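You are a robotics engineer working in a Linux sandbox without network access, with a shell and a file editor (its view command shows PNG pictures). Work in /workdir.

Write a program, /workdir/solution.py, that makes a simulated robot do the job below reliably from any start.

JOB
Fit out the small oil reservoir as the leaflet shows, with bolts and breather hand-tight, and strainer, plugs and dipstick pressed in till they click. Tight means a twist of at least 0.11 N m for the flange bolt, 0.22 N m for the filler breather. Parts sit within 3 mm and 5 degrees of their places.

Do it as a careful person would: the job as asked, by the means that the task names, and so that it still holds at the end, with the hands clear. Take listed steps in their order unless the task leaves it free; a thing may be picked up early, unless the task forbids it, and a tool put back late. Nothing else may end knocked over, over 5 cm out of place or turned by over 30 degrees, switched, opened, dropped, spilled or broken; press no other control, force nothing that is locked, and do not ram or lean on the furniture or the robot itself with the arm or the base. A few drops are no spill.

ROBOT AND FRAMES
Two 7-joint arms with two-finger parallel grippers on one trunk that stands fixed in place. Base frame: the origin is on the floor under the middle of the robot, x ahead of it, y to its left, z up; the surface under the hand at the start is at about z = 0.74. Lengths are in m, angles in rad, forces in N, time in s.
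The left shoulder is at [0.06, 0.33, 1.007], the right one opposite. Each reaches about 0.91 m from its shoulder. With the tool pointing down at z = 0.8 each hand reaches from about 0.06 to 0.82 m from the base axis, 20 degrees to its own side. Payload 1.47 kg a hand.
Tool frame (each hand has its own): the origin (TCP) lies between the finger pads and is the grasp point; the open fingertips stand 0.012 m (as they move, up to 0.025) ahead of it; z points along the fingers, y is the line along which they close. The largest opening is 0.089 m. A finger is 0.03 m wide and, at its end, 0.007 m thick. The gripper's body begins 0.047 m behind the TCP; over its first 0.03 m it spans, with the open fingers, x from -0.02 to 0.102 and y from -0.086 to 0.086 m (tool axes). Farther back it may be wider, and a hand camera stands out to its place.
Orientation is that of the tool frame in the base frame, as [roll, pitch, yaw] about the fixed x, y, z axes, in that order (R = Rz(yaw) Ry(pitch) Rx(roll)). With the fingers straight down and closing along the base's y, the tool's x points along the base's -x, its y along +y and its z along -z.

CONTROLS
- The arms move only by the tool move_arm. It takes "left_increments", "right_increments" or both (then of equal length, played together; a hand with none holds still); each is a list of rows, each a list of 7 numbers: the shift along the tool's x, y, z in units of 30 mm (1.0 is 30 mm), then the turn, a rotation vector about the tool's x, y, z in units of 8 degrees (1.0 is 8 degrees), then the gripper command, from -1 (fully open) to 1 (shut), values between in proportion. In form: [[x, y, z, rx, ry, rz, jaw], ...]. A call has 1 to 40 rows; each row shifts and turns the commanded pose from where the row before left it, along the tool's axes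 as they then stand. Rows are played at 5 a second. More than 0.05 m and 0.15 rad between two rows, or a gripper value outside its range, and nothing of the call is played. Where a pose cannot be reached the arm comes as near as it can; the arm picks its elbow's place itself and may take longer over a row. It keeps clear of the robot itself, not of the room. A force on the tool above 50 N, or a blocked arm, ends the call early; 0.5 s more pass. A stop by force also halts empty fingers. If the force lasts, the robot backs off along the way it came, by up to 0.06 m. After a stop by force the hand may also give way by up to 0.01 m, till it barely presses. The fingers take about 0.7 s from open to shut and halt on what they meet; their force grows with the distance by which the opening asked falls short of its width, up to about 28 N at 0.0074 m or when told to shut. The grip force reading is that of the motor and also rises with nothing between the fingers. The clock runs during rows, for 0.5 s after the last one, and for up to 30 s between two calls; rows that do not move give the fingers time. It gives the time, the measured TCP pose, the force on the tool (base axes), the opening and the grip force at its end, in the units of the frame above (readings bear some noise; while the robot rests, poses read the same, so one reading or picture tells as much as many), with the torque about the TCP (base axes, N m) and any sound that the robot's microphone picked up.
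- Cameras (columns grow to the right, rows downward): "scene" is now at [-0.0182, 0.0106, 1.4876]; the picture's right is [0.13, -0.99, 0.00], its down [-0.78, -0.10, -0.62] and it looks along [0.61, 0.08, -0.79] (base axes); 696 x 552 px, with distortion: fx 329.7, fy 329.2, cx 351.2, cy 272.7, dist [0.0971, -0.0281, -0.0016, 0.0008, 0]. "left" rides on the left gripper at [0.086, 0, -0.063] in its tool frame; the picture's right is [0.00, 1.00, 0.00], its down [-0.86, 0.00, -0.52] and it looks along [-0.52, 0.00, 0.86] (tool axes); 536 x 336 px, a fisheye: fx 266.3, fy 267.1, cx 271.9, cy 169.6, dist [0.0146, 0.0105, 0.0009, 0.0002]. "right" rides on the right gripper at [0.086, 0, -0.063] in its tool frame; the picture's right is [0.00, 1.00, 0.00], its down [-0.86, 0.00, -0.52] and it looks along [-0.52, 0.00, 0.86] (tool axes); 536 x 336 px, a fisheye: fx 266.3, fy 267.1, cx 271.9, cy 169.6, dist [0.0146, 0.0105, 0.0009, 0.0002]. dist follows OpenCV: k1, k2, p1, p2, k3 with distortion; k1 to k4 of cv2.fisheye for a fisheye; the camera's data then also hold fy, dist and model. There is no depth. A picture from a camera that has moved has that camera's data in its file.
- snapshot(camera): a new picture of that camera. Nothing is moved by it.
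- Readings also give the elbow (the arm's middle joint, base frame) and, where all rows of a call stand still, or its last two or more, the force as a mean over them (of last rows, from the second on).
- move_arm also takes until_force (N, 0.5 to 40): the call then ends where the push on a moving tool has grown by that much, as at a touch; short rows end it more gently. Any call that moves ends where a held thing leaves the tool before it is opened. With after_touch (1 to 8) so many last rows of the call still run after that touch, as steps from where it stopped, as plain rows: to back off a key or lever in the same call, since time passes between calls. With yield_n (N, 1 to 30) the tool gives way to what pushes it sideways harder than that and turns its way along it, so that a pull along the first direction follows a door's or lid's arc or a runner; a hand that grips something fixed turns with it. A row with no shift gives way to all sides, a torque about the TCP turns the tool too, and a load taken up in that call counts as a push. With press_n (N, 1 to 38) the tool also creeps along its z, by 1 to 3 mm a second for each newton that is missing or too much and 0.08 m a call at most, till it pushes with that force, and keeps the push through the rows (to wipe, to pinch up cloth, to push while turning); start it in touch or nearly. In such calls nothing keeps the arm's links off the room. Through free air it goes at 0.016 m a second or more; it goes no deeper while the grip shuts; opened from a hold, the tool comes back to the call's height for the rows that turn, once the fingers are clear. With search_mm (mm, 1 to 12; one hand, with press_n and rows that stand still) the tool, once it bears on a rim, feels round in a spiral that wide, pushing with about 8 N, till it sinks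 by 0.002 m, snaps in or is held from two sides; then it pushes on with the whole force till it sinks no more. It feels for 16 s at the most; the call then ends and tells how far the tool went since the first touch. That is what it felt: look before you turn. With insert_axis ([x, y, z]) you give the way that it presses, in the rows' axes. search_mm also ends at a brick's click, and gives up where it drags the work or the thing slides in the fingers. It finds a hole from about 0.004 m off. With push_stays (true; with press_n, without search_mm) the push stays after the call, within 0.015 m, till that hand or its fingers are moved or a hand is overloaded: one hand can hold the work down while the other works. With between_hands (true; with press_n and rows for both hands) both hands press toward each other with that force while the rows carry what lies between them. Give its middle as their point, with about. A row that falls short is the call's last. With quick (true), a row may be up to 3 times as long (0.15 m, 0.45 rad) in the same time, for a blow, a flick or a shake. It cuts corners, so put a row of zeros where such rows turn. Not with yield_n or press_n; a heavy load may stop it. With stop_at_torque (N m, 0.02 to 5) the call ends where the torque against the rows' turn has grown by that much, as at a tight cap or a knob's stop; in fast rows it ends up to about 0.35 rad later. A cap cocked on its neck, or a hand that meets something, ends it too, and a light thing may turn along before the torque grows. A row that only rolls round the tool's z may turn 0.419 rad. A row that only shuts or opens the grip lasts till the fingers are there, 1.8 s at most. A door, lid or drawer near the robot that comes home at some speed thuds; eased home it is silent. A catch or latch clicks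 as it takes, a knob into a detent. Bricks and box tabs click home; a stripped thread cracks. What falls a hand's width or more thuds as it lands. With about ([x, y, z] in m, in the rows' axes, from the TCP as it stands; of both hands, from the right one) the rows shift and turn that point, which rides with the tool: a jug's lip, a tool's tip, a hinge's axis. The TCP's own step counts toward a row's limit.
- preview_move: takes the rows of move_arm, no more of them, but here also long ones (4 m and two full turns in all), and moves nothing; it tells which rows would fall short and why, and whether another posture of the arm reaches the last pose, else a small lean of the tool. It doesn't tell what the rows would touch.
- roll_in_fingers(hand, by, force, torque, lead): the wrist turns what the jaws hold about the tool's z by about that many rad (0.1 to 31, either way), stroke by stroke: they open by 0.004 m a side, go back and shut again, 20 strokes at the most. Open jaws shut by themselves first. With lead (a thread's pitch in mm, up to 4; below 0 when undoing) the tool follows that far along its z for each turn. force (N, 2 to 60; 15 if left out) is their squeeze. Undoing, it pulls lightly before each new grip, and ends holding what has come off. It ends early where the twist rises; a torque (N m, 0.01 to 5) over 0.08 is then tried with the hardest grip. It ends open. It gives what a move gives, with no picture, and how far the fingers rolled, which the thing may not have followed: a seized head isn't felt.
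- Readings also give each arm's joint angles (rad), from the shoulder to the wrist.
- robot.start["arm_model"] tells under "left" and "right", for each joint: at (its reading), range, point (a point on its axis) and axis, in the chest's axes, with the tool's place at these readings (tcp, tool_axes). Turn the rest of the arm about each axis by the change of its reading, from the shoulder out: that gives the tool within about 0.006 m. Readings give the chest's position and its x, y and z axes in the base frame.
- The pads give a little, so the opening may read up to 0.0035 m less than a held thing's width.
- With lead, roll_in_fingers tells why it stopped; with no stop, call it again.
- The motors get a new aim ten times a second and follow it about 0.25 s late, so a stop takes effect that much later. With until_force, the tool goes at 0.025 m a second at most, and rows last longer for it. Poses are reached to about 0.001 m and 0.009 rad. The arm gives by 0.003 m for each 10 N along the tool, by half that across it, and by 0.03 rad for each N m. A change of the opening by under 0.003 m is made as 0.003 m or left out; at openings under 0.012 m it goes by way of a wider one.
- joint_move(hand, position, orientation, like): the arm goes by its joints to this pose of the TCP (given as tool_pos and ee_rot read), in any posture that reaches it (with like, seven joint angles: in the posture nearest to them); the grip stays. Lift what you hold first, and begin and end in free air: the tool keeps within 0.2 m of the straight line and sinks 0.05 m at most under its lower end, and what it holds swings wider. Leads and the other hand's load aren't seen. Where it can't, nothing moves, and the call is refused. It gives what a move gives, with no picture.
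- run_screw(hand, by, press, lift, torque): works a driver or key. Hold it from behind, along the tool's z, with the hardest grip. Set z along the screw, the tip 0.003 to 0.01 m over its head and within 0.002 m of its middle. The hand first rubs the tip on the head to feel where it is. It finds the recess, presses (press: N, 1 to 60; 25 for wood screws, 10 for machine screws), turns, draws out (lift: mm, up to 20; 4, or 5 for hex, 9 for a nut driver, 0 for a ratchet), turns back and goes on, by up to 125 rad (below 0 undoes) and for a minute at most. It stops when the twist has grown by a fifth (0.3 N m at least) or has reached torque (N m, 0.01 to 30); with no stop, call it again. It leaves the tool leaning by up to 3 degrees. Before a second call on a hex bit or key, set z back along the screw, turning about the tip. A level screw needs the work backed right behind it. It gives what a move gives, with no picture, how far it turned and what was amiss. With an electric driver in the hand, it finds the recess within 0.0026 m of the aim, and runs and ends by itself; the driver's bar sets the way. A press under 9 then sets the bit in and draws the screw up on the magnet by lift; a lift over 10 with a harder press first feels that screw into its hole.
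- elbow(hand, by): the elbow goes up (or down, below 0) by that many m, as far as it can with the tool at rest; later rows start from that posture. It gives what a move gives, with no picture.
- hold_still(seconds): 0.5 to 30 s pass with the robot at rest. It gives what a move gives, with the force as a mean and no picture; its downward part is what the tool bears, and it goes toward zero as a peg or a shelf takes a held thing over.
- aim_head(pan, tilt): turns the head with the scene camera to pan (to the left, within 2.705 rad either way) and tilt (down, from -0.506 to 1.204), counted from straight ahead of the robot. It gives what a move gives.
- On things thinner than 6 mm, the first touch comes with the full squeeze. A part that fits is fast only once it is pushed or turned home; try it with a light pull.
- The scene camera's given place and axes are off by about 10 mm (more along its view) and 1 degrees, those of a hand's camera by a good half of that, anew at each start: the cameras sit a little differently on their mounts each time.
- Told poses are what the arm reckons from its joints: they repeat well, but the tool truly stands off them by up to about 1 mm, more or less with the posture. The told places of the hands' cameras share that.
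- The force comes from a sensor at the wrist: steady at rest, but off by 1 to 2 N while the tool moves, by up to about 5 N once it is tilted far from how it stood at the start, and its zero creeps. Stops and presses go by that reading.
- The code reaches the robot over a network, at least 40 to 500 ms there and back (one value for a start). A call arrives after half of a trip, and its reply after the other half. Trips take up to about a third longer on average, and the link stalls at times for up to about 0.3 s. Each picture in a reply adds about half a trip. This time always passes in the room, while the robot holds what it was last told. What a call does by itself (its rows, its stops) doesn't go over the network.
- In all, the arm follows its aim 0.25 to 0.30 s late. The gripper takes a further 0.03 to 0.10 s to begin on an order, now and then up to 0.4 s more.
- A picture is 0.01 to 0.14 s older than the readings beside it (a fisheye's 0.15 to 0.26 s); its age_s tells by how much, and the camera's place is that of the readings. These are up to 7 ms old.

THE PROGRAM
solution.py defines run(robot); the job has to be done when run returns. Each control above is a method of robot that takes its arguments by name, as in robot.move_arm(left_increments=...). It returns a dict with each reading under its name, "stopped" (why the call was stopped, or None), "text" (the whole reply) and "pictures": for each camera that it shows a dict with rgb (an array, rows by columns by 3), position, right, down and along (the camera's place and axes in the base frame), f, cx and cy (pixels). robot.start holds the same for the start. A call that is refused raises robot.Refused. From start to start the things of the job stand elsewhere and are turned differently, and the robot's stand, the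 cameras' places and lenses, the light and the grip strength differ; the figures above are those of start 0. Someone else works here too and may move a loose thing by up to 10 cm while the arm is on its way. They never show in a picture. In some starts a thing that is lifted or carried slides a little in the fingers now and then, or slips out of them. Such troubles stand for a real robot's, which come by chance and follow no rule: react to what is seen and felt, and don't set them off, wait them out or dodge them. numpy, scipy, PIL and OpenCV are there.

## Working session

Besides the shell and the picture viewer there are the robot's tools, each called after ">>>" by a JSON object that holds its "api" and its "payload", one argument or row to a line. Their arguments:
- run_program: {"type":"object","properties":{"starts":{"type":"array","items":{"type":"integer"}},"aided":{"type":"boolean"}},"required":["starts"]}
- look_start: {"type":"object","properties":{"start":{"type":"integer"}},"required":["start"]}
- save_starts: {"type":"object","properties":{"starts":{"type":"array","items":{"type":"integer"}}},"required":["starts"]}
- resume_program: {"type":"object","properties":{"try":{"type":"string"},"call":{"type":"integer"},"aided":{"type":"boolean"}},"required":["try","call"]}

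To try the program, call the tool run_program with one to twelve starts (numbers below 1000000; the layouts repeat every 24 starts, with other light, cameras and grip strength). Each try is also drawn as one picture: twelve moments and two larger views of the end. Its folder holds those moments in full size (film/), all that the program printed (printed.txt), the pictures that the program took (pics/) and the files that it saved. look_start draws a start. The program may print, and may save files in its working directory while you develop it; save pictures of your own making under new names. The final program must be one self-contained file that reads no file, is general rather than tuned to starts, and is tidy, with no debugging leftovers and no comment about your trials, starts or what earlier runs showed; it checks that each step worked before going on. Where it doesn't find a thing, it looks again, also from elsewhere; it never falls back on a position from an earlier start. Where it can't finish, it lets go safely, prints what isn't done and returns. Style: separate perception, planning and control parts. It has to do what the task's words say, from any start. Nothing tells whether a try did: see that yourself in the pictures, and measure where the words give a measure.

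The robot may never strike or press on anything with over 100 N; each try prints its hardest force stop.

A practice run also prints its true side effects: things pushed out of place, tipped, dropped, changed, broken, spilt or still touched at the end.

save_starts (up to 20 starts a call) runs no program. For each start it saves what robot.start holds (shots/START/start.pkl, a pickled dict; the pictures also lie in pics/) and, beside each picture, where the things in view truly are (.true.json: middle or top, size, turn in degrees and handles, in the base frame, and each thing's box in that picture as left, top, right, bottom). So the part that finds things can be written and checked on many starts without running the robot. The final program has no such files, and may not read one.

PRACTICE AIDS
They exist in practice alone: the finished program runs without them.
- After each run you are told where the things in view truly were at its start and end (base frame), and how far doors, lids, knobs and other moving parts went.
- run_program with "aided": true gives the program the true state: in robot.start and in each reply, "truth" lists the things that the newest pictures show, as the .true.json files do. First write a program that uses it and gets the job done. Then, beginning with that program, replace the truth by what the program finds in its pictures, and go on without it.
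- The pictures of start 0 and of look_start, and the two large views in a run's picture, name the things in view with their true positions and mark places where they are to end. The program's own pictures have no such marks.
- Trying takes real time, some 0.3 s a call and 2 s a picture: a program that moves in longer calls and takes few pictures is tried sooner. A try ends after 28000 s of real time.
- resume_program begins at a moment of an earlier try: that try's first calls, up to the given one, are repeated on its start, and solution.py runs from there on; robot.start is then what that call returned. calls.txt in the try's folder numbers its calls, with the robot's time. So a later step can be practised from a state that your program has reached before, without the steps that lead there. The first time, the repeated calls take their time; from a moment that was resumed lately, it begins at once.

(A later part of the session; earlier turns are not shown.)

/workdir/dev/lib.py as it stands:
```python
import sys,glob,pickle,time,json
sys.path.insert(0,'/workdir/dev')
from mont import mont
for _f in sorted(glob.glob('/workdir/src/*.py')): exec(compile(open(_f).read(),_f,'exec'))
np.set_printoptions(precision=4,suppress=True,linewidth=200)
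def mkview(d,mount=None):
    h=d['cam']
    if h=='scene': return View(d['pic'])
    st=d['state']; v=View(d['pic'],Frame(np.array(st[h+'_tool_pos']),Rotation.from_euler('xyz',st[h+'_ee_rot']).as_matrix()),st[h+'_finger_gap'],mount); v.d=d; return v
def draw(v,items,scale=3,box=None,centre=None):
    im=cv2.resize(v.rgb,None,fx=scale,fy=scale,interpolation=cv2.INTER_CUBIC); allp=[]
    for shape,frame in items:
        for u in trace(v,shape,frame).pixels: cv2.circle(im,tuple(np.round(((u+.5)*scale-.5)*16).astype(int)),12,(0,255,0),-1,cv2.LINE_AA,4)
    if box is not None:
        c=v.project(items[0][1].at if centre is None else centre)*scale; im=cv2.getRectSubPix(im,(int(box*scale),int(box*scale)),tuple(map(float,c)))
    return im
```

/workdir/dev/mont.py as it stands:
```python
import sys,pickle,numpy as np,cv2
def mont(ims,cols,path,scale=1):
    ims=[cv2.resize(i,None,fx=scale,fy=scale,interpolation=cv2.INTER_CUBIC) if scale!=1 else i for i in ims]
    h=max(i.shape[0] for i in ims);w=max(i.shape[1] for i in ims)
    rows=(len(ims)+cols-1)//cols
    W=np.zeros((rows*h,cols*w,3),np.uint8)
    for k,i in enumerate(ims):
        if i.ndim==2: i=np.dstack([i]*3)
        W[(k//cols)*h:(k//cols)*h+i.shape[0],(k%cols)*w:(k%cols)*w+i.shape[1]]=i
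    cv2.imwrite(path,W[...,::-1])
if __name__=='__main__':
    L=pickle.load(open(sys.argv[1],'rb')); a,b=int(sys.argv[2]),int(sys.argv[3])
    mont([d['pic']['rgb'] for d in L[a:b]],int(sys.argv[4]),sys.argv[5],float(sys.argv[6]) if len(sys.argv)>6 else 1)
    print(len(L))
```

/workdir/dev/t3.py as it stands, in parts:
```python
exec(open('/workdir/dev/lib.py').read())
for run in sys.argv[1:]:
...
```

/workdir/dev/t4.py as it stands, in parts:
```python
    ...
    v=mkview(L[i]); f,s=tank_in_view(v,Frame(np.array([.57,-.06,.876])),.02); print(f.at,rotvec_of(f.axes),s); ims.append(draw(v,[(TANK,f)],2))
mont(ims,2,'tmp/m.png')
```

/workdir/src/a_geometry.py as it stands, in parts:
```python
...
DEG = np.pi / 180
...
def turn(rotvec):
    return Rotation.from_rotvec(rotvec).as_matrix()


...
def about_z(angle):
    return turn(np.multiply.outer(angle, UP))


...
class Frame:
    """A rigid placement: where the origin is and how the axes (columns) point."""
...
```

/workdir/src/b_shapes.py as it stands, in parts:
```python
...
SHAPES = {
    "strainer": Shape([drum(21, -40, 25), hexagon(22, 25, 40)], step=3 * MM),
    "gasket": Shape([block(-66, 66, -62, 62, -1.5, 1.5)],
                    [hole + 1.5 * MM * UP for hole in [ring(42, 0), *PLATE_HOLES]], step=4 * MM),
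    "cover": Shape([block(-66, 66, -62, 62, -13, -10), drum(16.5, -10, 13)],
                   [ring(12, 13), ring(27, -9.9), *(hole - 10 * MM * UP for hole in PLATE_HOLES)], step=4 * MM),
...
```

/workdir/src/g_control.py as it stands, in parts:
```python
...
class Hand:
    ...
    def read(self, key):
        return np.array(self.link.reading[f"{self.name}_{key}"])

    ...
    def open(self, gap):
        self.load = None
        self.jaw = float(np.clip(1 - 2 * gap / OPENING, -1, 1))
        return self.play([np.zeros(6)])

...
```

>>> {"api": "run_program", "payload": {
  "starts": [99,102,107,111,113,117,119,100,101,103,104,105],
  "aided": true
}}

```text
start 99: the program ran to its end; ended at 222 s after 111 calls; force stops 0; side effects: none; picture: runs/016_start99/film.png
truly, at the start (base frame, m): cork gasket middle [0.732, 0.246, 0.755], turned -86.0 degrees; cover plate middle [0.709, 0.422, 0.753], turned -79.0 degrees; filler screen middle [0.742, -0.233, 0.758], turned 154.0 degrees; suction strainer middle [0.529, 0.322, 0.761], turned -76.0 degrees; flange bolt middle [0.736, -0.291, 0.752], turned -14.0 degrees; flange bolt middle [0.423, -0.188, 0.752], turned -12.0 degrees; flange bolt middle [0.579, -0.454, 0.752], turned 46.0 degrees; flange bolt middle [0.666, -0.477, 0.752], turned -139.0 degrees; filler breather middle [0.881, -0.195, 0.763], turned 91.0 degrees; red port plug middle [0.495, -0.416, 0.752], turned -165.0 degrees; blue port plug middle [0.687, -0.4, 0.752], turned 7.0 degrees; dipstick middle [0.637, -0.174, 0.808], turned -112.0 degrees
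truly, at the end (base frame, m): cork gasket middle [0.732, 0.246, 0.755], turned -86.0 degrees; cover plate middle [0.709, 0.422, 0.753], turned -79.0 degrees; filler screen middle [0.742, -0.233, 0.758], turned 154.0 degrees; suction strainer middle [0.525, 0.401, 0.761], turned -179.0 degrees; flange bolt middle [0.736, -0.291, 0.752], turned -14.0 degrees; flange bolt middle [0.423, -0.188, 0.752], turned -12.0 degrees; flange bolt middle [0.579, -0.454, 0.752], turned 46.0 degrees; flange bolt middle [0.666, -0.477, 0.752], turned -139.0 degrees; filler breather middle [0.881, -0.195, 0.763], turned 91.0 degrees; red port plug middle [0.495, -0.416, 0.752], turned -165.0 degrees; blue port plug middle [0.687, -0.4, 0.752], turned 7.0 degrees; dipstick middle [0.637, -0.174, 0.808], turned -112.0 degrees
0.7 0.8762 [ 0.6205 -0.0095  0.8762] -0.0019 0.17
0.74 0.8763 [ 0.6205 -0.0102  0.8764] -0.0007 0.23
cpu 8 pictures 40

start 102: the program ran to its end; ended at 259 s after 119 calls; force stops 0; side effects: none; picture: runs/016_start102/film.png
truly, at the start (base frame, m): cork gasket middle [0.636, 0.481, 0.755], turned -72.0 degrees; cover plate middle [0.399, 0.293, 0.753], turned 12.0 degrees; filler screen middle [0.795, -0.046, 0.758], turned 130.0 degrees; suction strainer middle [0.402, 0.442, 0.761], turned -52.0 degrees; flange bolt middle [0.394, 0.095, 0.752], turned -101.0 degrees; flange bolt middle [0.512, -0.301, 0.752], turned -160.0 degrees; flange bolt middle [0.448, 0.11, 0.752], turned 84.0 degrees; flange bolt middle [0.42, 0.177, 0.752], turned -169.0 degrees; filler breather middle [0.8, 0.072, 0.763], turned -168.0 degrees; red port plug middle [0.706, 0.129, 0.752], turned 53.0 degrees; blue port plug middle [0.524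, -0.042, 0.752], turned -160.0 degrees; dipstick middle [0.6, -0.004, 0.808], turned -64.0 degrees; gasket rest middle [0.636, 0.481, 0.747], turned -72.0 degrees
truly, at the end (base frame, m): cork gasket middle [0.636, 0.481, 0.755], turned -72.0 degrees; cover plate middle [0.399, 0.293, 0.753], turned 12.0 degrees; filler screen middle [0.795, -0.046, 0.758], turned 130.0 degrees; suction strainer middle [0.402, 0.442, 0.761], turned -52.0 degrees; flange bolt middle [0.394, 0.095, 0.752], turned -101.0 degrees; flange bolt middle [0.512, -0.301, 0.752], turned -160.0 degrees; flange bolt middle [0.448, 0.11, 0.752], turned 84.0 degrees; flange bolt middle [0.42, 0.177, 0.752], turned -169.0 degrees; filler breather middle [0.8, 0.072, 0.763], turned -168.0 degrees; red port plug middle [0.706, 0.129, 0.752], turned 53.0 degrees; blue port plug middle [0.524, -0.042, 0.752], turned -160.0 degrees; dipstick middle [0.6, -0.004, 0.808], turned -64.0 degrees
0.72 0.8759 [0.5704 0.1901 0.8758] -0.0072 0.24
0.76 0.8753 [0.5703 0.1898 0.8754] -0.0053 0.25
cpu 8 pictures 40

start 107: the program ran to its end; ended at 221 s after 117 calls; force stops 0; side effects: none; picture: runs/016_start107/film.png
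truly, at the start (base frame, m): cork gasket middle [0.769, 0.24, 0.755], turned -96.0 degrees; cover plate middle [0.543, 0.28, 0.753], turned 72.0 degrees; filler screen middle [0.65, -0.412, 0.758], turned 117.0 degrees; suction strainer middle [0.775, 0.409, 0.761], turned 119.0 degrees; flange bolt middle [0.458, -0.378, 0.752], turned 109.0 degrees; flange bolt middle [0.477, -0.311, 0.752], turned -50.0 degrees; flange bolt middle [0.627, -0.177, 0.752], turned -112.0 degrees; flange bolt middle [0.484, -0.176, 0.752], turned 148.0 degrees; filler breather middle [0.863, -0.2, 0.763], turned 66.0 degrees; red port plug middle [0.652, -0.354, 0.752], turned -140.0 degrees; blue port plug middle [0.76, -0.332, 0.752], turned 129.0 degrees; dipstick middle [0.69, -0.233, 0.808], turned -98.0 degrees
truly, at the end (base frame, m): cork gasket middle [0.769, 0.24, 0.755], turned -96.0 degrees; cover plate middle [0.543, 0.28, 0.753], turned 72.0 degrees; filler screen middle [0.65, -0.412, 0.758], turned 117.0 degrees; suction strainer middle [0.775, 0.409, 0.761], turned 119.0 degrees; flange bolt middle [0.458, -0.378, 0.752], turned 109.0 degrees; flange bolt middle [0.477, -0.311, 0.752], turned -50.0 degrees; flange bolt middle [0.627, -0.177, 0.752], turned -112.0 degrees; flange bolt middle [0.484, -0.176, 0.752], turned 148.0 degrees; filler breather middle [0.863, -0.2, 0.763], turned 66.0 degrees; red port plug middle [0.652, -0.354, 0.752], turned -140.0 degrees; blue port plug middle [0.76, -0.332, 0.752], turned 129.0 degrees; dipstick middle [0.69, -0.233, 0.808], turned -98.0 degrees
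0.75 0.8763 [ 0.6701 -0.0096  0.8763] -0.0029 0.16
0.77 0.8765 [ 0.67   -0.0106  0.8768] 0.004 0.42
cpu 8 pictures 40

start 111: the program ran to its end; ended at 231 s after 117 calls; force stops 0; side effects: none; picture: runs/016_start111/film.png
truly, at the start (base frame, m): cork gasket middle [0.665, 0.134, 0.755], turned -117.0 degrees; cover plate middle [0.408, 0.188, 0.753], turned -162.0 degrees; filler screen middle [0.598, -0.473, 0.758], turned -82.0 degrees; suction strainer middle [0.566, 0.317, 0.761], turned -96.0 degrees; flange bolt middle [0.356, -0.499, 0.752], turned -98.0 degrees; flange bolt middle [0.585, -0.415, 0.752], turned -94.0 degrees; flange bolt middle [0.36, -0.326, 0.752], turned -151.0 degrees; flange bolt middle [0.542, -0.357, 0.752], turned -94.0 degrees; filler breather middle [0.771, -0.313, 0.763], turned 121.0 degrees; blue port plug middle [0.495, -0.554, 0.752], turned -99.0 degrees; dipstick middle [0.664, -0.317, 0.808], turned -101.0 degrees; gasket rest middle [0.665, 0.134, 0.747], turned -117.0 degrees
truly, at the end (base frame, m): cork gasket middle [0.665, 0.134, 0.755], turned -117.0 degrees; cover plate middle [0.408, 0.188, 0.753], turned -162.0 degrees; filler screen middle [0.598, -0.473, 0.758], turned -82.0 degrees; suction strainer middle [0.566, 0.317, 0.761], turned -96.0 degrees; flange bolt middle [0.356, -0.499, 0.752], turned -98.0 degrees; flange bolt middle [0.585, -0.415, 0.752], turned -94.0 degrees; flange bolt middle [0.36, -0.326, 0.752], turned -151.0 degrees; flange bolt middle [0.542, -0.357, 0.752], turned -94.0 degrees; filler breather middle [0.771, -0.313, 0.763], turned 121.0 degrees; blue port plug middle [0.495, -0.554, 0.752], turned -99.0 degrees; dipstick middle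 [0.664, -0.317, 0.808], turned -101.0 degrees; bolt holder middle [0.45, -0.405, 0.751], turned -90.0 degrees
0.72 0.8758 [ 0.5704 -0.1099  0.8755] -0.0024 0.25
0.68 0.876 [ 0.5706 -0.1104  0.8759] -0.001 0.16
cpu 8 pictures 40

start 113: the program ran to its end; ended at 237 s after 117 calls; force stops 0; side effects: none; picture: runs/016_start113/film.png
truly, at the start (base frame, m): cork gasket middle [0.715, 0.21, 0.755], turned -90.0 degrees; cover plate middle [0.542, 0.186, 0.753], turned -66.0 degrees; filler screen middle [0.471, -0.232, 0.758], turned -79.0 degrees; suction strainer middle [0.647, 0.334, 0.761], turned 112.0 degrees; flange bolt middle [0.716, -0.527, 0.752], turned 180.0 degrees; flange bolt middle [0.634, -0.403, 0.752], turned 111.0 degrees; flange bolt middle [0.51, -0.484, 0.752], turned 166.0 degrees; flange bolt middle [0.548, -0.008, 0.752], turned 48.0 degrees; filler breather middle [0.921, -0.19, 0.763], turned 121.0 degrees; red port plug middle [0.659, -0.48, 0.752], turned -179.0 degrees; blue port plug middle [0.783, -0.334, 0.752], turned -137.0 degrees; dipstick middle [0.641, -0.207, 0.808], turned -120.0 degrees
truly, at the end (base frame, m): cork gasket middle [0.715, 0.21, 0.755], turned -90.0 degrees; cover plate middle [0.542, 0.186, 0.753], turned -66.0 degrees; filler screen middle [0.471, -0.232, 0.758], turned -79.0 degrees; suction strainer middle [0.647, 0.334, 0.761], turned 112.0 degrees; flange bolt middle [0.716, -0.527, 0.752], turned 180.0 degrees; flange bolt middle [0.634, -0.403, 0.752], turned 111.0 degrees; flange bolt middle [0.51, -0.484, 0.752], turned 166.0 degrees; flange bolt middle [0.548, -0.008, 0.752], turned 48.0 degrees; filler breather middle [0.921, -0.19, 0.763], turned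 121.0 degrees; red port plug middle [0.659, -0.48, 0.752], turned -179.0 degrees; blue port plug middle [0.783, -0.334, 0.752], turned -137.0 degrees; dipstick middle [0.641, -0.207, 0.808], turned -120.0 degrees
0.69 0.8753 [ 0.6696 -0.0603  0.8751] -0.0012 0.24
0.7 0.8758 [ 0.6707 -0.0615  0.8758] 0.009 0.33
cpu 8 pictures 40

start 117: the program ran to its end; ended at 244 s after 115 calls; force stops 0; side effects: none; picture: runs/016_start117/film.png
truly, at the start (base frame, m): cork gasket middle [0.661, 0.336, 0.755], turned -95.0 degrees; cover plate middle [0.495, 0.365, 0.753], turned 6.0 degrees; filler screen middle [0.436, -0.365, 0.758], turned -163.0 degrees; suction strainer middle [0.423, 0.123, 0.761], turned -97.0 degrees; flange bolt middle [0.634, -0.294, 0.752], turned -78.0 degrees; flange bolt middle [0.806, -0.418, 0.752], turned -140.0 degrees; flange bolt middle [0.475, -0.014, 0.752], turned 112.0 degrees; flange bolt middle [0.39, -0.121, 0.752], turned -67.0 degrees; filler breather middle [0.748, -0.199, 0.763], turned 112.0 degrees; red port plug middle [0.458, 0.044, 0.752], turned 85.0 degrees; blue port plug middle [0.408, -0.246, 0.752], turned -95.0 degrees; dipstick middle [0.654, -0.138, 0.808], turned -113.0 degrees; bolt holder middle [0.535, -0.274, 0.751], turned -89.0 degrees
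truly, at the end (base frame, m): cork gasket middle [0.661, 0.336, 0.755], turned -95.0 degrees; cover plate middle [0.495, 0.365, 0.753], turned 6.0 degrees; filler screen middle [0.436, -0.365, 0.758], turned -163.0 degrees; suction strainer middle [0.423, 0.123, 0.761], turned -97.0 degrees; flange bolt middle [0.634, -0.294, 0.752], turned -78.0 degrees; flange bolt middle [0.806, -0.418, 0.752], turned -140.0 degrees; flange bolt middle [0.475, -0.014, 0.752], turned 112.0 degrees; flange bolt middle [0.39, -0.121, 0.752], turned -67.0 degrees; filler breather middle [0.748, -0.199, 0.763], turned 112.0 degrees; red port plug middle [0.458, 0.044, 0.752], turned 85.0 degrees; blue port plug middle [0.408, -0.246, 0.752], turned -95.0 degrees; dipstick middle [0.654, -0.138, 0.808], turned -113.0 degrees
0.65 0.8763 [0.6203 0.0392 0.8761] -0.0019 0.21
0.74 0.8761 [0.6199 0.0394 0.8761] 0.0014 0.28
cpu 8 pictures 40

start 119: the program ran to its end; ended at 230 s after 112 calls; force stops 0; side effects: none; picture: runs/016_start119/film.png
truly, at the start (base frame, m): cork gasket middle [0.706, 0.261, 0.755], turned -68.0 degrees; cover plate middle [0.514, 0.083, 0.753], turned -7.0 degrees; filler screen middle [0.463, -0.338, 0.758], turned -111.0 degrees; suction strainer middle [0.557, 0.239, 0.761], turned 12.0 degrees; flange bolt middle [0.753, -0.212, 0.764], turned -105.0 degrees; flange bolt middle [0.472, -0.407, 0.752], turned 66.0 degrees; flange bolt middle [0.453, -0.255, 0.752], turned 2.0 degrees; flange bolt middle [0.637, -0.358, 0.752], turned -68.0 degrees; filler breather middle [0.516, -0.155, 0.763], turned 103.0 degrees; red port plug middle [0.59, -0.459, 0.752], turned -35.0 degrees; blue port plug middle [0.726,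 -0.442, 0.752], turned -178.0 degrees; dipstick middle [0.71, -0.295, 0.808], turned -63.0 degrees
truly, at the end (base frame, m): cork gasket middle [0.706, 0.261, 0.755], turned -68.0 degrees; cover plate middle [0.514, 0.083, 0.753], turned -7.0 degrees; filler screen middle [0.463, -0.338, 0.758], turned -111.0 degrees; suction strainer middle [0.557, 0.239, 0.761], turned 12.0 degrees; flange bolt middle [0.753, -0.212, 0.764], turned -105.0 degrees; flange bolt middle [0.472, -0.407, 0.752], turned 66.0 degrees; flange bolt middle [0.453, -0.255, 0.752], turned 2.0 degrees; flange bolt middle [0.637, -0.358, 0.752], turned -68.0 degrees; filler breather middle [0.516, -0.155, 0.763], turned 103.0 degrees; red port plug middle [0.59, -0.459, 0.752], turned -35.0 degrees; blue port plug middle [0.726, -0.442, 0.752], turned -178.0 degrees; dipstick middle [0.71, -0.295, 0.808], turned -63.0 degrees
0.66 0.8761 [ 0.6704 -0.0598  0.8762] 0.008 0.27
0.71 0.876 [ 0.6702 -0.0601  0.8758] -0.0045 0.25
cpu 8 pictures 40

start 100: the program ran to its end; ended at 240 s after 118 calls; force stops 0; side effects: none; picture: runs/016_start100/film.png
truly, at the start (base frame, m): cork gasket middle [0.668, 0.261, 0.755], turned -66.0 degrees; cover plate middle [0.458, 0.385, 0.753], turned 90.0 degrees; filler screen middle [0.464, -0.115, 0.758], turned -98.0 degrees; suction strainer middle [0.69, 0.423, 0.761], turned 167.0 degrees; flange bolt middle [0.441, -0.432, 0.752], turned 0.0 degrees; flange bolt middle [0.485, -0.027, 0.752], turned -112.0 degrees; flange bolt middle [0.486, -0.184, 0.752], turned -132.0 degrees; filler breather middle [0.825, -0.27, 0.763], turned -166.0 degrees; red port plug middle [0.5, -0.451, 0.752], turned 118.0 degrees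; blue port plug middle [0.613, -0.169, 0.752], turned 119.0 degrees; dipstick middle [0.618, -0.275, 0.808], turned -125.0 degrees; bolt holder middle [0.5, -0.305, 0.751], turned -90.0 degrees
truly, at the end (base frame, m): cork gasket middle [0.668, 0.261, 0.755], turned -66.0 degrees; cover plate middle [0.458, 0.385, 0.753], turned 90.0 degrees; filler screen middle [0.464, -0.115, 0.758], turned -98.0 degrees; suction strainer middle [0.69, 0.423, 0.761], turned 167.0 degrees; flange bolt middle [0.811, -0.074, 0.752], turned -32.0 degrees; flange bolt middle [0.441, -0.432, 0.752], turned 0.0 degrees; flange bolt middle [0.485, -0.027, 0.752], turned -112.0 degrees; flange bolt middle [0.486, -0.184, 0.752], turned -132.0 degrees; filler breather middle [0.825, -0.27, 0.763], turned -166.0 degrees; red port plug middle [0.5, -0.451, 0.752], turned 118.0 degrees; blue port plug middle [0.613, -0.169, 0.752], turned 119.0 degrees; dipstick middle [0.618, -0.275, 0.808], turned -125.0 degrees
0.76 0.8758 [ 0.6202 -0.01    0.8757] -0.0043 0.16
0.74 0.8761 [ 0.6199 -0.0101  0.876 ] -0.0056 0.1
cpu 8 pictures 40

start 101: the program ran to its end; ended at 242 s after 113 calls; force stops 0; side effects: none; picture: runs/016_start101/film.png
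truly, at the start (base frame, m): cork gasket middle [0.667, 0.169, 0.755], turned -100.0 degrees; cover plate middle [0.484, 0.203, 0.753], turned 20.0 degrees; filler screen middle [0.597, -0.512, 0.758], turned 113.0 degrees; suction strainer middle [0.671, 0.363, 0.761], turned -59.0 degrees; flange bolt middle [0.765, -0.222, 0.752], turned -63.0 degrees; flange bolt middle [0.44, -0.483, 0.752], turned -109.0 degrees; flange bolt middle [0.586, -0.225, 0.752], turned -67.0 degrees; flange bolt middle [0.434, -0.109, 0.752], turned 125.0 degrees; filler breather middle [0.615, -0.384, 0.763], turned -22.0 degrees; red port plug middle [0.515, -0.512, 0.752], turned -150.0 degrees; blue port plug middle [0.407, -0.217, 0.752], turned -170.0 degrees; dipstick middle [0.611, -0.291, 0.808], turned -103.0 degrees; bolt holder middle [0.5, -0.355, 0.751], turned -90.0 degrees; dipstick stand middle [0.611, -0.291, 0.79], turned -103.0 degrees
truly, at the end (base frame, m): cork gasket middle [0.667, 0.169, 0.755], turned -100.0 degrees; cover plate middle [0.484, 0.203, 0.753], turned 20.0 degrees; filler screen middle [0.597, -0.512, 0.758], turned 113.0 degrees; suction strainer middle [0.671, 0.363, 0.761], turned -59.0 degrees; flange bolt middle [0.765, -0.222, 0.752], turned -63.0 degrees; flange bolt middle [0.44, -0.483, 0.752], turned -109.0 degrees; flange bolt middle [0.586, -0.225, 0.752], turned -67.0 degrees; flange bolt middle [0.434, -0.109, 0.752], turned 125.0 degrees; filler breather middle [0.615, -0.384, 0.763], turned -22.0 degrees; red port plug middle [0.515, -0.512, 0.752], turned -150.0 degrees; blue port plug middle [0.407, -0.217, 0.752], turned -170.0 degrees; dipstick middle [0.611, -0.291, 0.808], turned -103.0 degrees
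0.7 0.8751 [ 0.6198 -0.0591  0.8751] -0.0 0.19
0.74 0.8759 [ 0.6202 -0.0602  0.8758] -0.0099 0.16
cpu 8 pictures 40

start 103: the program ran to its end; ended at 242 s after 115 calls; force stops 0; side effects: none; picture: runs/016_start103/film.png
truly, at the start (base frame, m): cork gasket middle [0.678, 0.306, 0.755], turned -73.0 degrees; cover plate middle [0.475, 0.411, 0.753], turned -90.0 degrees; filler screen middle [0.759, -0.43, 0.758], turned -108.0 degrees; suction strainer middle [0.531, 0.57, 0.761], turned 26.0 degrees; flange bolt middle [0.447, 0.105, 0.752], turned -57.0 degrees; flange bolt middle [0.475, -0.001, 0.752], turned 49.0 degrees; flange bolt middle [0.452, -0.379, 0.752], turned 39.0 degrees; flange bolt middle [0.458, -0.105, 0.752], turned 167.0 degrees; filler breather middle [0.545, -0.436, 0.763], turned -169.0 degrees; red port plug middle [0.434, -0.281, 0.752], turned -167.0 degrees; blue port plug middle [0.385, -0.306, 0.752], turned -128.0 degrees; dipstick middle [0.607, -0.133, 0.808], turned -115.0 degrees; bolt holder middle [0.5, -0.255, 0.751], turned -90.0 degrees; dipstick stand middle [0.607, -0.133, 0.79], turned -115.0 degrees
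truly, at the end (base frame, m): cork gasket middle [0.678, 0.306, 0.755], turned -73.0 degrees; cover plate middle [0.475, 0.411, 0.753], turned -90.0 degrees; filler screen middle [0.759, -0.43, 0.758], turned -108.0 degrees; suction strainer middle [0.564, 0.524, 0.761], turned -65.0 degrees; flange bolt middle [0.447, 0.105, 0.752], turned -57.0 degrees; flange bolt middle [0.475, -0.001, 0.752], turned 49.0 degrees; flange bolt middle [0.452, -0.379, 0.752], turned 39.0 degrees; flange bolt middle [0.458, -0.105, 0.752], turned 167.0 degrees; filler breather middle [0.545, -0.436, 0.763], turned -169.0 degrees; red port plug middle [0.434, -0.281, 0.752], turned -167.0 degrees; blue port plug middle [0.385, -0.306, 0.752], turned -128.0 degrees; dipstick middle [0.607, -0.133, 0.808], turned -115.0 degrees
0.67 0.8761 [0.6202 0.0396 0.8759] -0.0067 0.21
0.72 0.876 [0.6203 0.0398 0.8759] -0.003 0.18
cpu 8 pictures 40

start 104: the program ran to its end; ended at 217 s after 113 calls; force stops 0; side effects: none; picture: runs/016_start104/film.png
truly, at the start (base frame, m): cork gasket middle [0.664, 0.239, 0.755], turned -91.0 degrees; cover plate middle [0.395, 0.083, 0.753], turned 1.0 degrees; filler screen middle [0.725, -0.174, 0.758], turned -12.0 degrees; suction strainer middle [0.441, 0.261, 0.761], turned -166.0 degrees; flange bolt middle [0.368, -0.054, 0.752], turned -26.0 degrees; flange bolt middle [0.372, -0.297, 0.752], turned 45.0 degrees; flange bolt middle [0.535, -0.321, 0.752], turned -67.0 degrees; flange bolt middle [0.378, -0.139, 0.752], turned -116.0 degrees; filler breather middle [0.7, -0.382, 0.763], turned -30.0 degrees; red port plug middle [0.451, -0.106, 0.752], turned -144.0 degrees; blue port plug middle [0.649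, -0.184, 0.752], turned 164.0 degrees; dipstick middle [0.563, -0.171, 0.808], turned -86.0 degrees; bolt holder middle [0.45, -0.305, 0.751], turned -90.0 degrees; dipstick stand middle [0.563, -0.171, 0.79], turned -86.0 degrees
truly, at the end (base frame, m): cork gasket middle [0.664, 0.239, 0.755], turned -91.0 degrees; cover plate middle [0.395, 0.083, 0.753], turned 1.0 degrees; filler screen middle [0.725, -0.174, 0.758], turned -12.0 degrees; suction strainer middle [0.441, 0.261, 0.761], turned -166.0 degrees; flange bolt middle [0.368, -0.054, 0.752], turned -26.0 degrees; flange bolt middle [0.372, -0.297, 0.752], turned 45.0 degrees; flange bolt middle [0.535, -0.321, 0.752], turned -67.0 degrees; flange bolt middle [0.378, -0.139, 0.752], turned -116.0 degrees; filler breather middle [0.7, -0.382, 0.763], turned -30.0 degrees; red port plug middle [0.451, -0.106, 0.752], turned -144.0 degrees; blue port plug middle [0.649, -0.184, 0.752], turned 164.0 degrees; dipstick middle [0.563, -0.171, 0.808], turned -86.0 degrees
0.75 0.8753 [ 0.5697 -0.0101  0.8752] -0.0046 0.09
0.73 0.8766 [ 0.5706 -0.0098  0.8765] -0.0023 0.28
cpu 8 pictures 40

start 105: the program ran to its end; ended at 236 s after 115 calls; force stops 0; side effects: none; picture: runs/016_start105/film.png
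truly, at the start (base frame, m): cork gasket middle [0.605, 0.442, 0.755], turned -104.0 degrees; cover plate middle [0.378, 0.358, 0.753], turned -47.0 degrees; filler screen middle [0.368, 0.081, 0.758], turned 124.0 degrees; suction strainer middle [0.462, 0.6, 0.761], turned -112.0 degrees; flange bolt middle [0.31, -0.149, 0.752], turned 71.0 degrees; flange bolt middle [0.318, -0.247, 0.752], turned 146.0 degrees; flange bolt middle [0.401, -0.295, 0.752], turned -123.0 degrees; filler breather middle [0.665, -0.139, 0.763], turned -160.0 degrees; red port plug middle [0.626, -0.015, 0.752], turned -53.0 degrees; blue port plug middle [0.3, -0.026, 0.752], turned -42.0 degrees; dipstick middle [0.509, -0.078, 0.808], turned -96.0 degrees; bolt holder middle [0.4, -0.155, 0.751], turned -90.0 degrees; dipstick stand middle [0.509, -0.078, 0.79], turned -96.0 degrees; gasket rest middle [0.605, 0.442, 0.747], turned -104.0 degrees
truly, at the end (base frame, m): cork gasket middle [0.605, 0.442, 0.755], turned -104.0 degrees; cover plate middle [0.378, 0.358, 0.753], turned -47.0 degrees; filler screen middle [0.368, 0.081, 0.758], turned 124.0 degrees; suction strainer middle [0.522, 0.551, 0.761], turned 159.0 degrees; flange bolt middle [0.31, -0.149, 0.752], turned 71.0 degrees; flange bolt middle [0.318, -0.247, 0.752], turned 146.0 degrees; flange bolt middle [0.401, -0.295, 0.752], turned -123.0 degrees; filler breather middle [0.665, -0.139, 0.763], turned -160.0 degrees; red port plug middle [0.626, -0.015, 0.752], turned -53.0 degrees; blue port plug middle [0.3, -0.026, 0.752], turned -42.0 degrees; dipstick middle [0.509, -0.078, 0.808], turned -96.0 degrees
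0.73 0.8768 [0.5201 0.1402 0.8767] 0.0014 0.17
0.75 0.8763 [0.5203 0.14   0.8763] 0.0018 0.29
cpu 8 pictures 40
```

```bash
cd /workdir && cat >> dev/lib.py <<'EOF'
NAMES={'suction strainer':'strainer','cork gasket':'gasket','cover plate':'cover','flange bolt':'bolt','filler screen':'screen','filler breather':'breather','blue port plug':'blue plug','red port plug':'red plug','dipstick':'dipstick','dipstick stand':'stand','bolt holder':'holder','gasket rest':'rest','leaflet':'leaflet'}
def true_frame(t):
    n=NAMES[t['name']]; R=about_z((t['yaw']+(90 if n in('gasket','cover') else 0))*DEG)
    if t.get('tilt'): R=R@turn([0,t['tilt']*DEG,0])
    return Frame(np.array(t['centre'],float),R)
def load(run):
    L=pickle.load(open(run+'/log.pkl','rb'))
    V=[]
    for d in L:
        v=mkview(d,L[0][d['cam']][0] if d['cam']!='scene' else None); v.d=d; v.tag=d['tag']; v.cam=d['cam']; V.append(v)
    tanks={h:Frame(L[0][h][1],about_z(L[0][h][2])) for h in('left','right')}
    return V,tanks
def closes(run):
    V,tanks=load(run); G={}
    for v in V:
        if v.tag.startswith('close'): G.setdefault(v.tag,[]).append(v)
    for tag,vs in G.items():
        w=tag.split(); n=' '.join(w[1:-2]); c=np.array(list(map(float,w[-2:])))
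        T=[t for t in vs[-1].d['truth'] if NAMES.get(t['name'])==n]
        if not T: continue
        t=min(T,key=lambda t:np.linalg.norm(t['centre'][:2]-c))
        if np.linalg.norm(t['centre'][:2]-c)<.01: yield n,t,vs,tanks[vs[0].cam]
RUNS=sorted(glob.glob('/workdir/runs/016_*'))
EOF
cat > dev/t5.py <<'EOF'
exec(open('/workdir/dev/lib.py').read())
ims=[]; kinds=sys.argv[1].split(','); box=int(sys.argv[2]); N=int(sys.argv[3]); over=len(sys.argv)>4
C={k:[] for k in kinds}
for run in RUNS:
    for n,t,vs,tank in closes(run):
        if n in kinds and (len(C[n])<N or t['tilt'] not in(0,90)):
            for v in vs[:1+(t['tilt'] not in (0,90))]:
                f=true_frame(t); im=draw(v,[(SHAPES[n],f)] if over else [],260/box,box,f.at); cv2.putText(im,run[-3:]+' %d'%t['tilt'],(2,12),0,.4,(255,0,255)); C[n].append(im)
mont([i for k in kinds for i in C[k]],8,'tmp/m.png')
EOF
python3 dev/t5.py "bolt,red plug,blue plug,screen" 75 8
```

```text
(no output)
```

View /workdir/tmp/m.png

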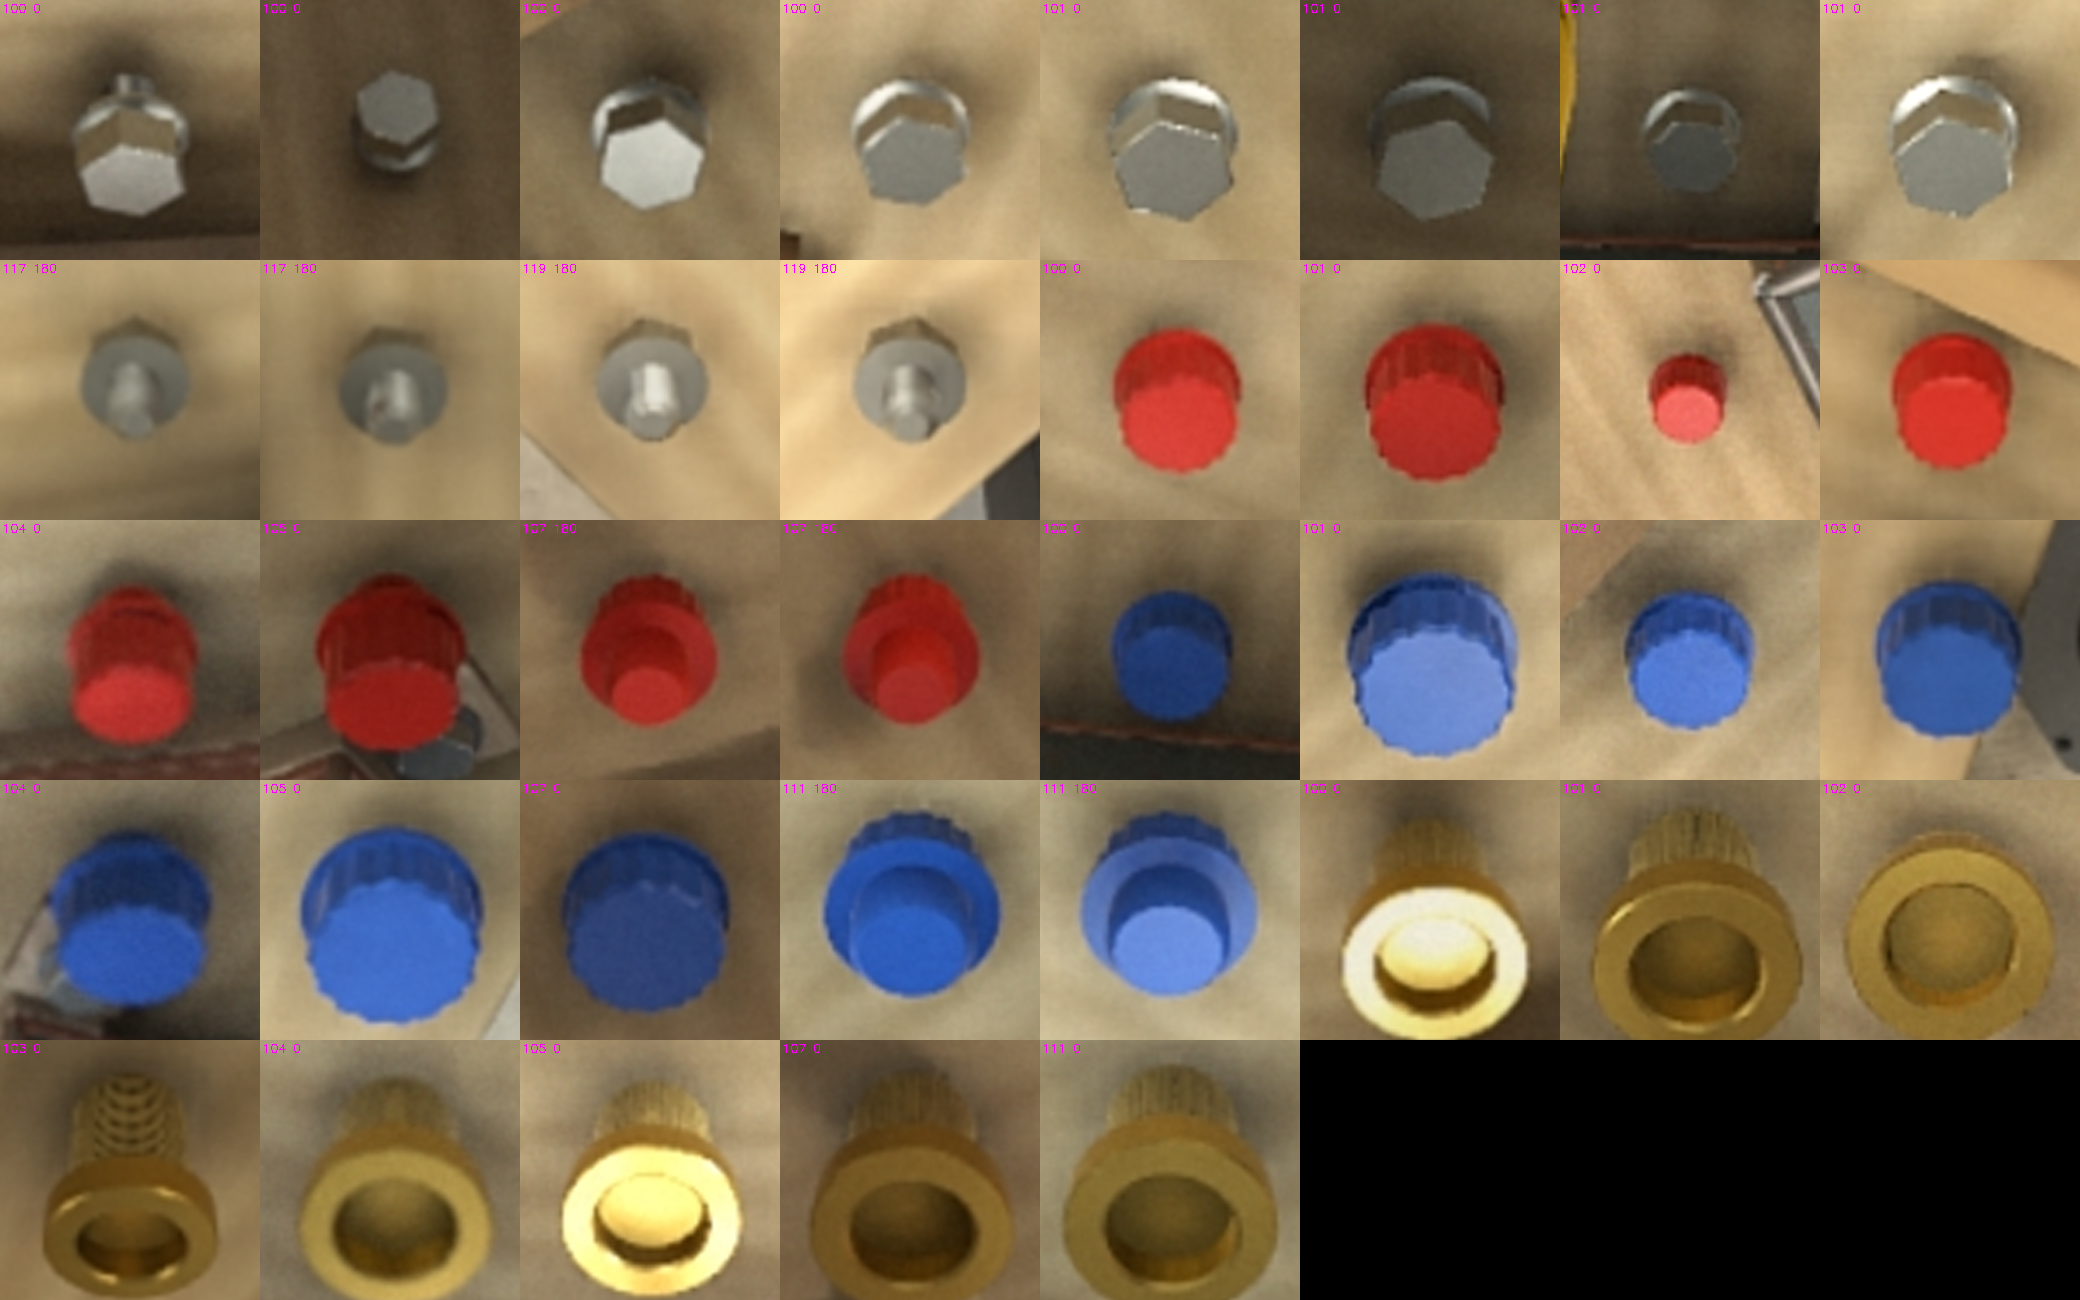

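```bash
cd /workdir && python3 dev/t5.py "strainer,breather,dipstick" 150 8 && cp tmp/m.png tmp/m1.png && python3 dev/t5.py "gasket,cover" 260 8 o && python3 -c "
import cv2,numpy as np
a=cv2.imread('tmp/m1.png');b=cv2.imread('tmp/m.png');cv2.imwrite('tmp/m.png',np.vstack([a,b]))"
```

```text
(no output)
```

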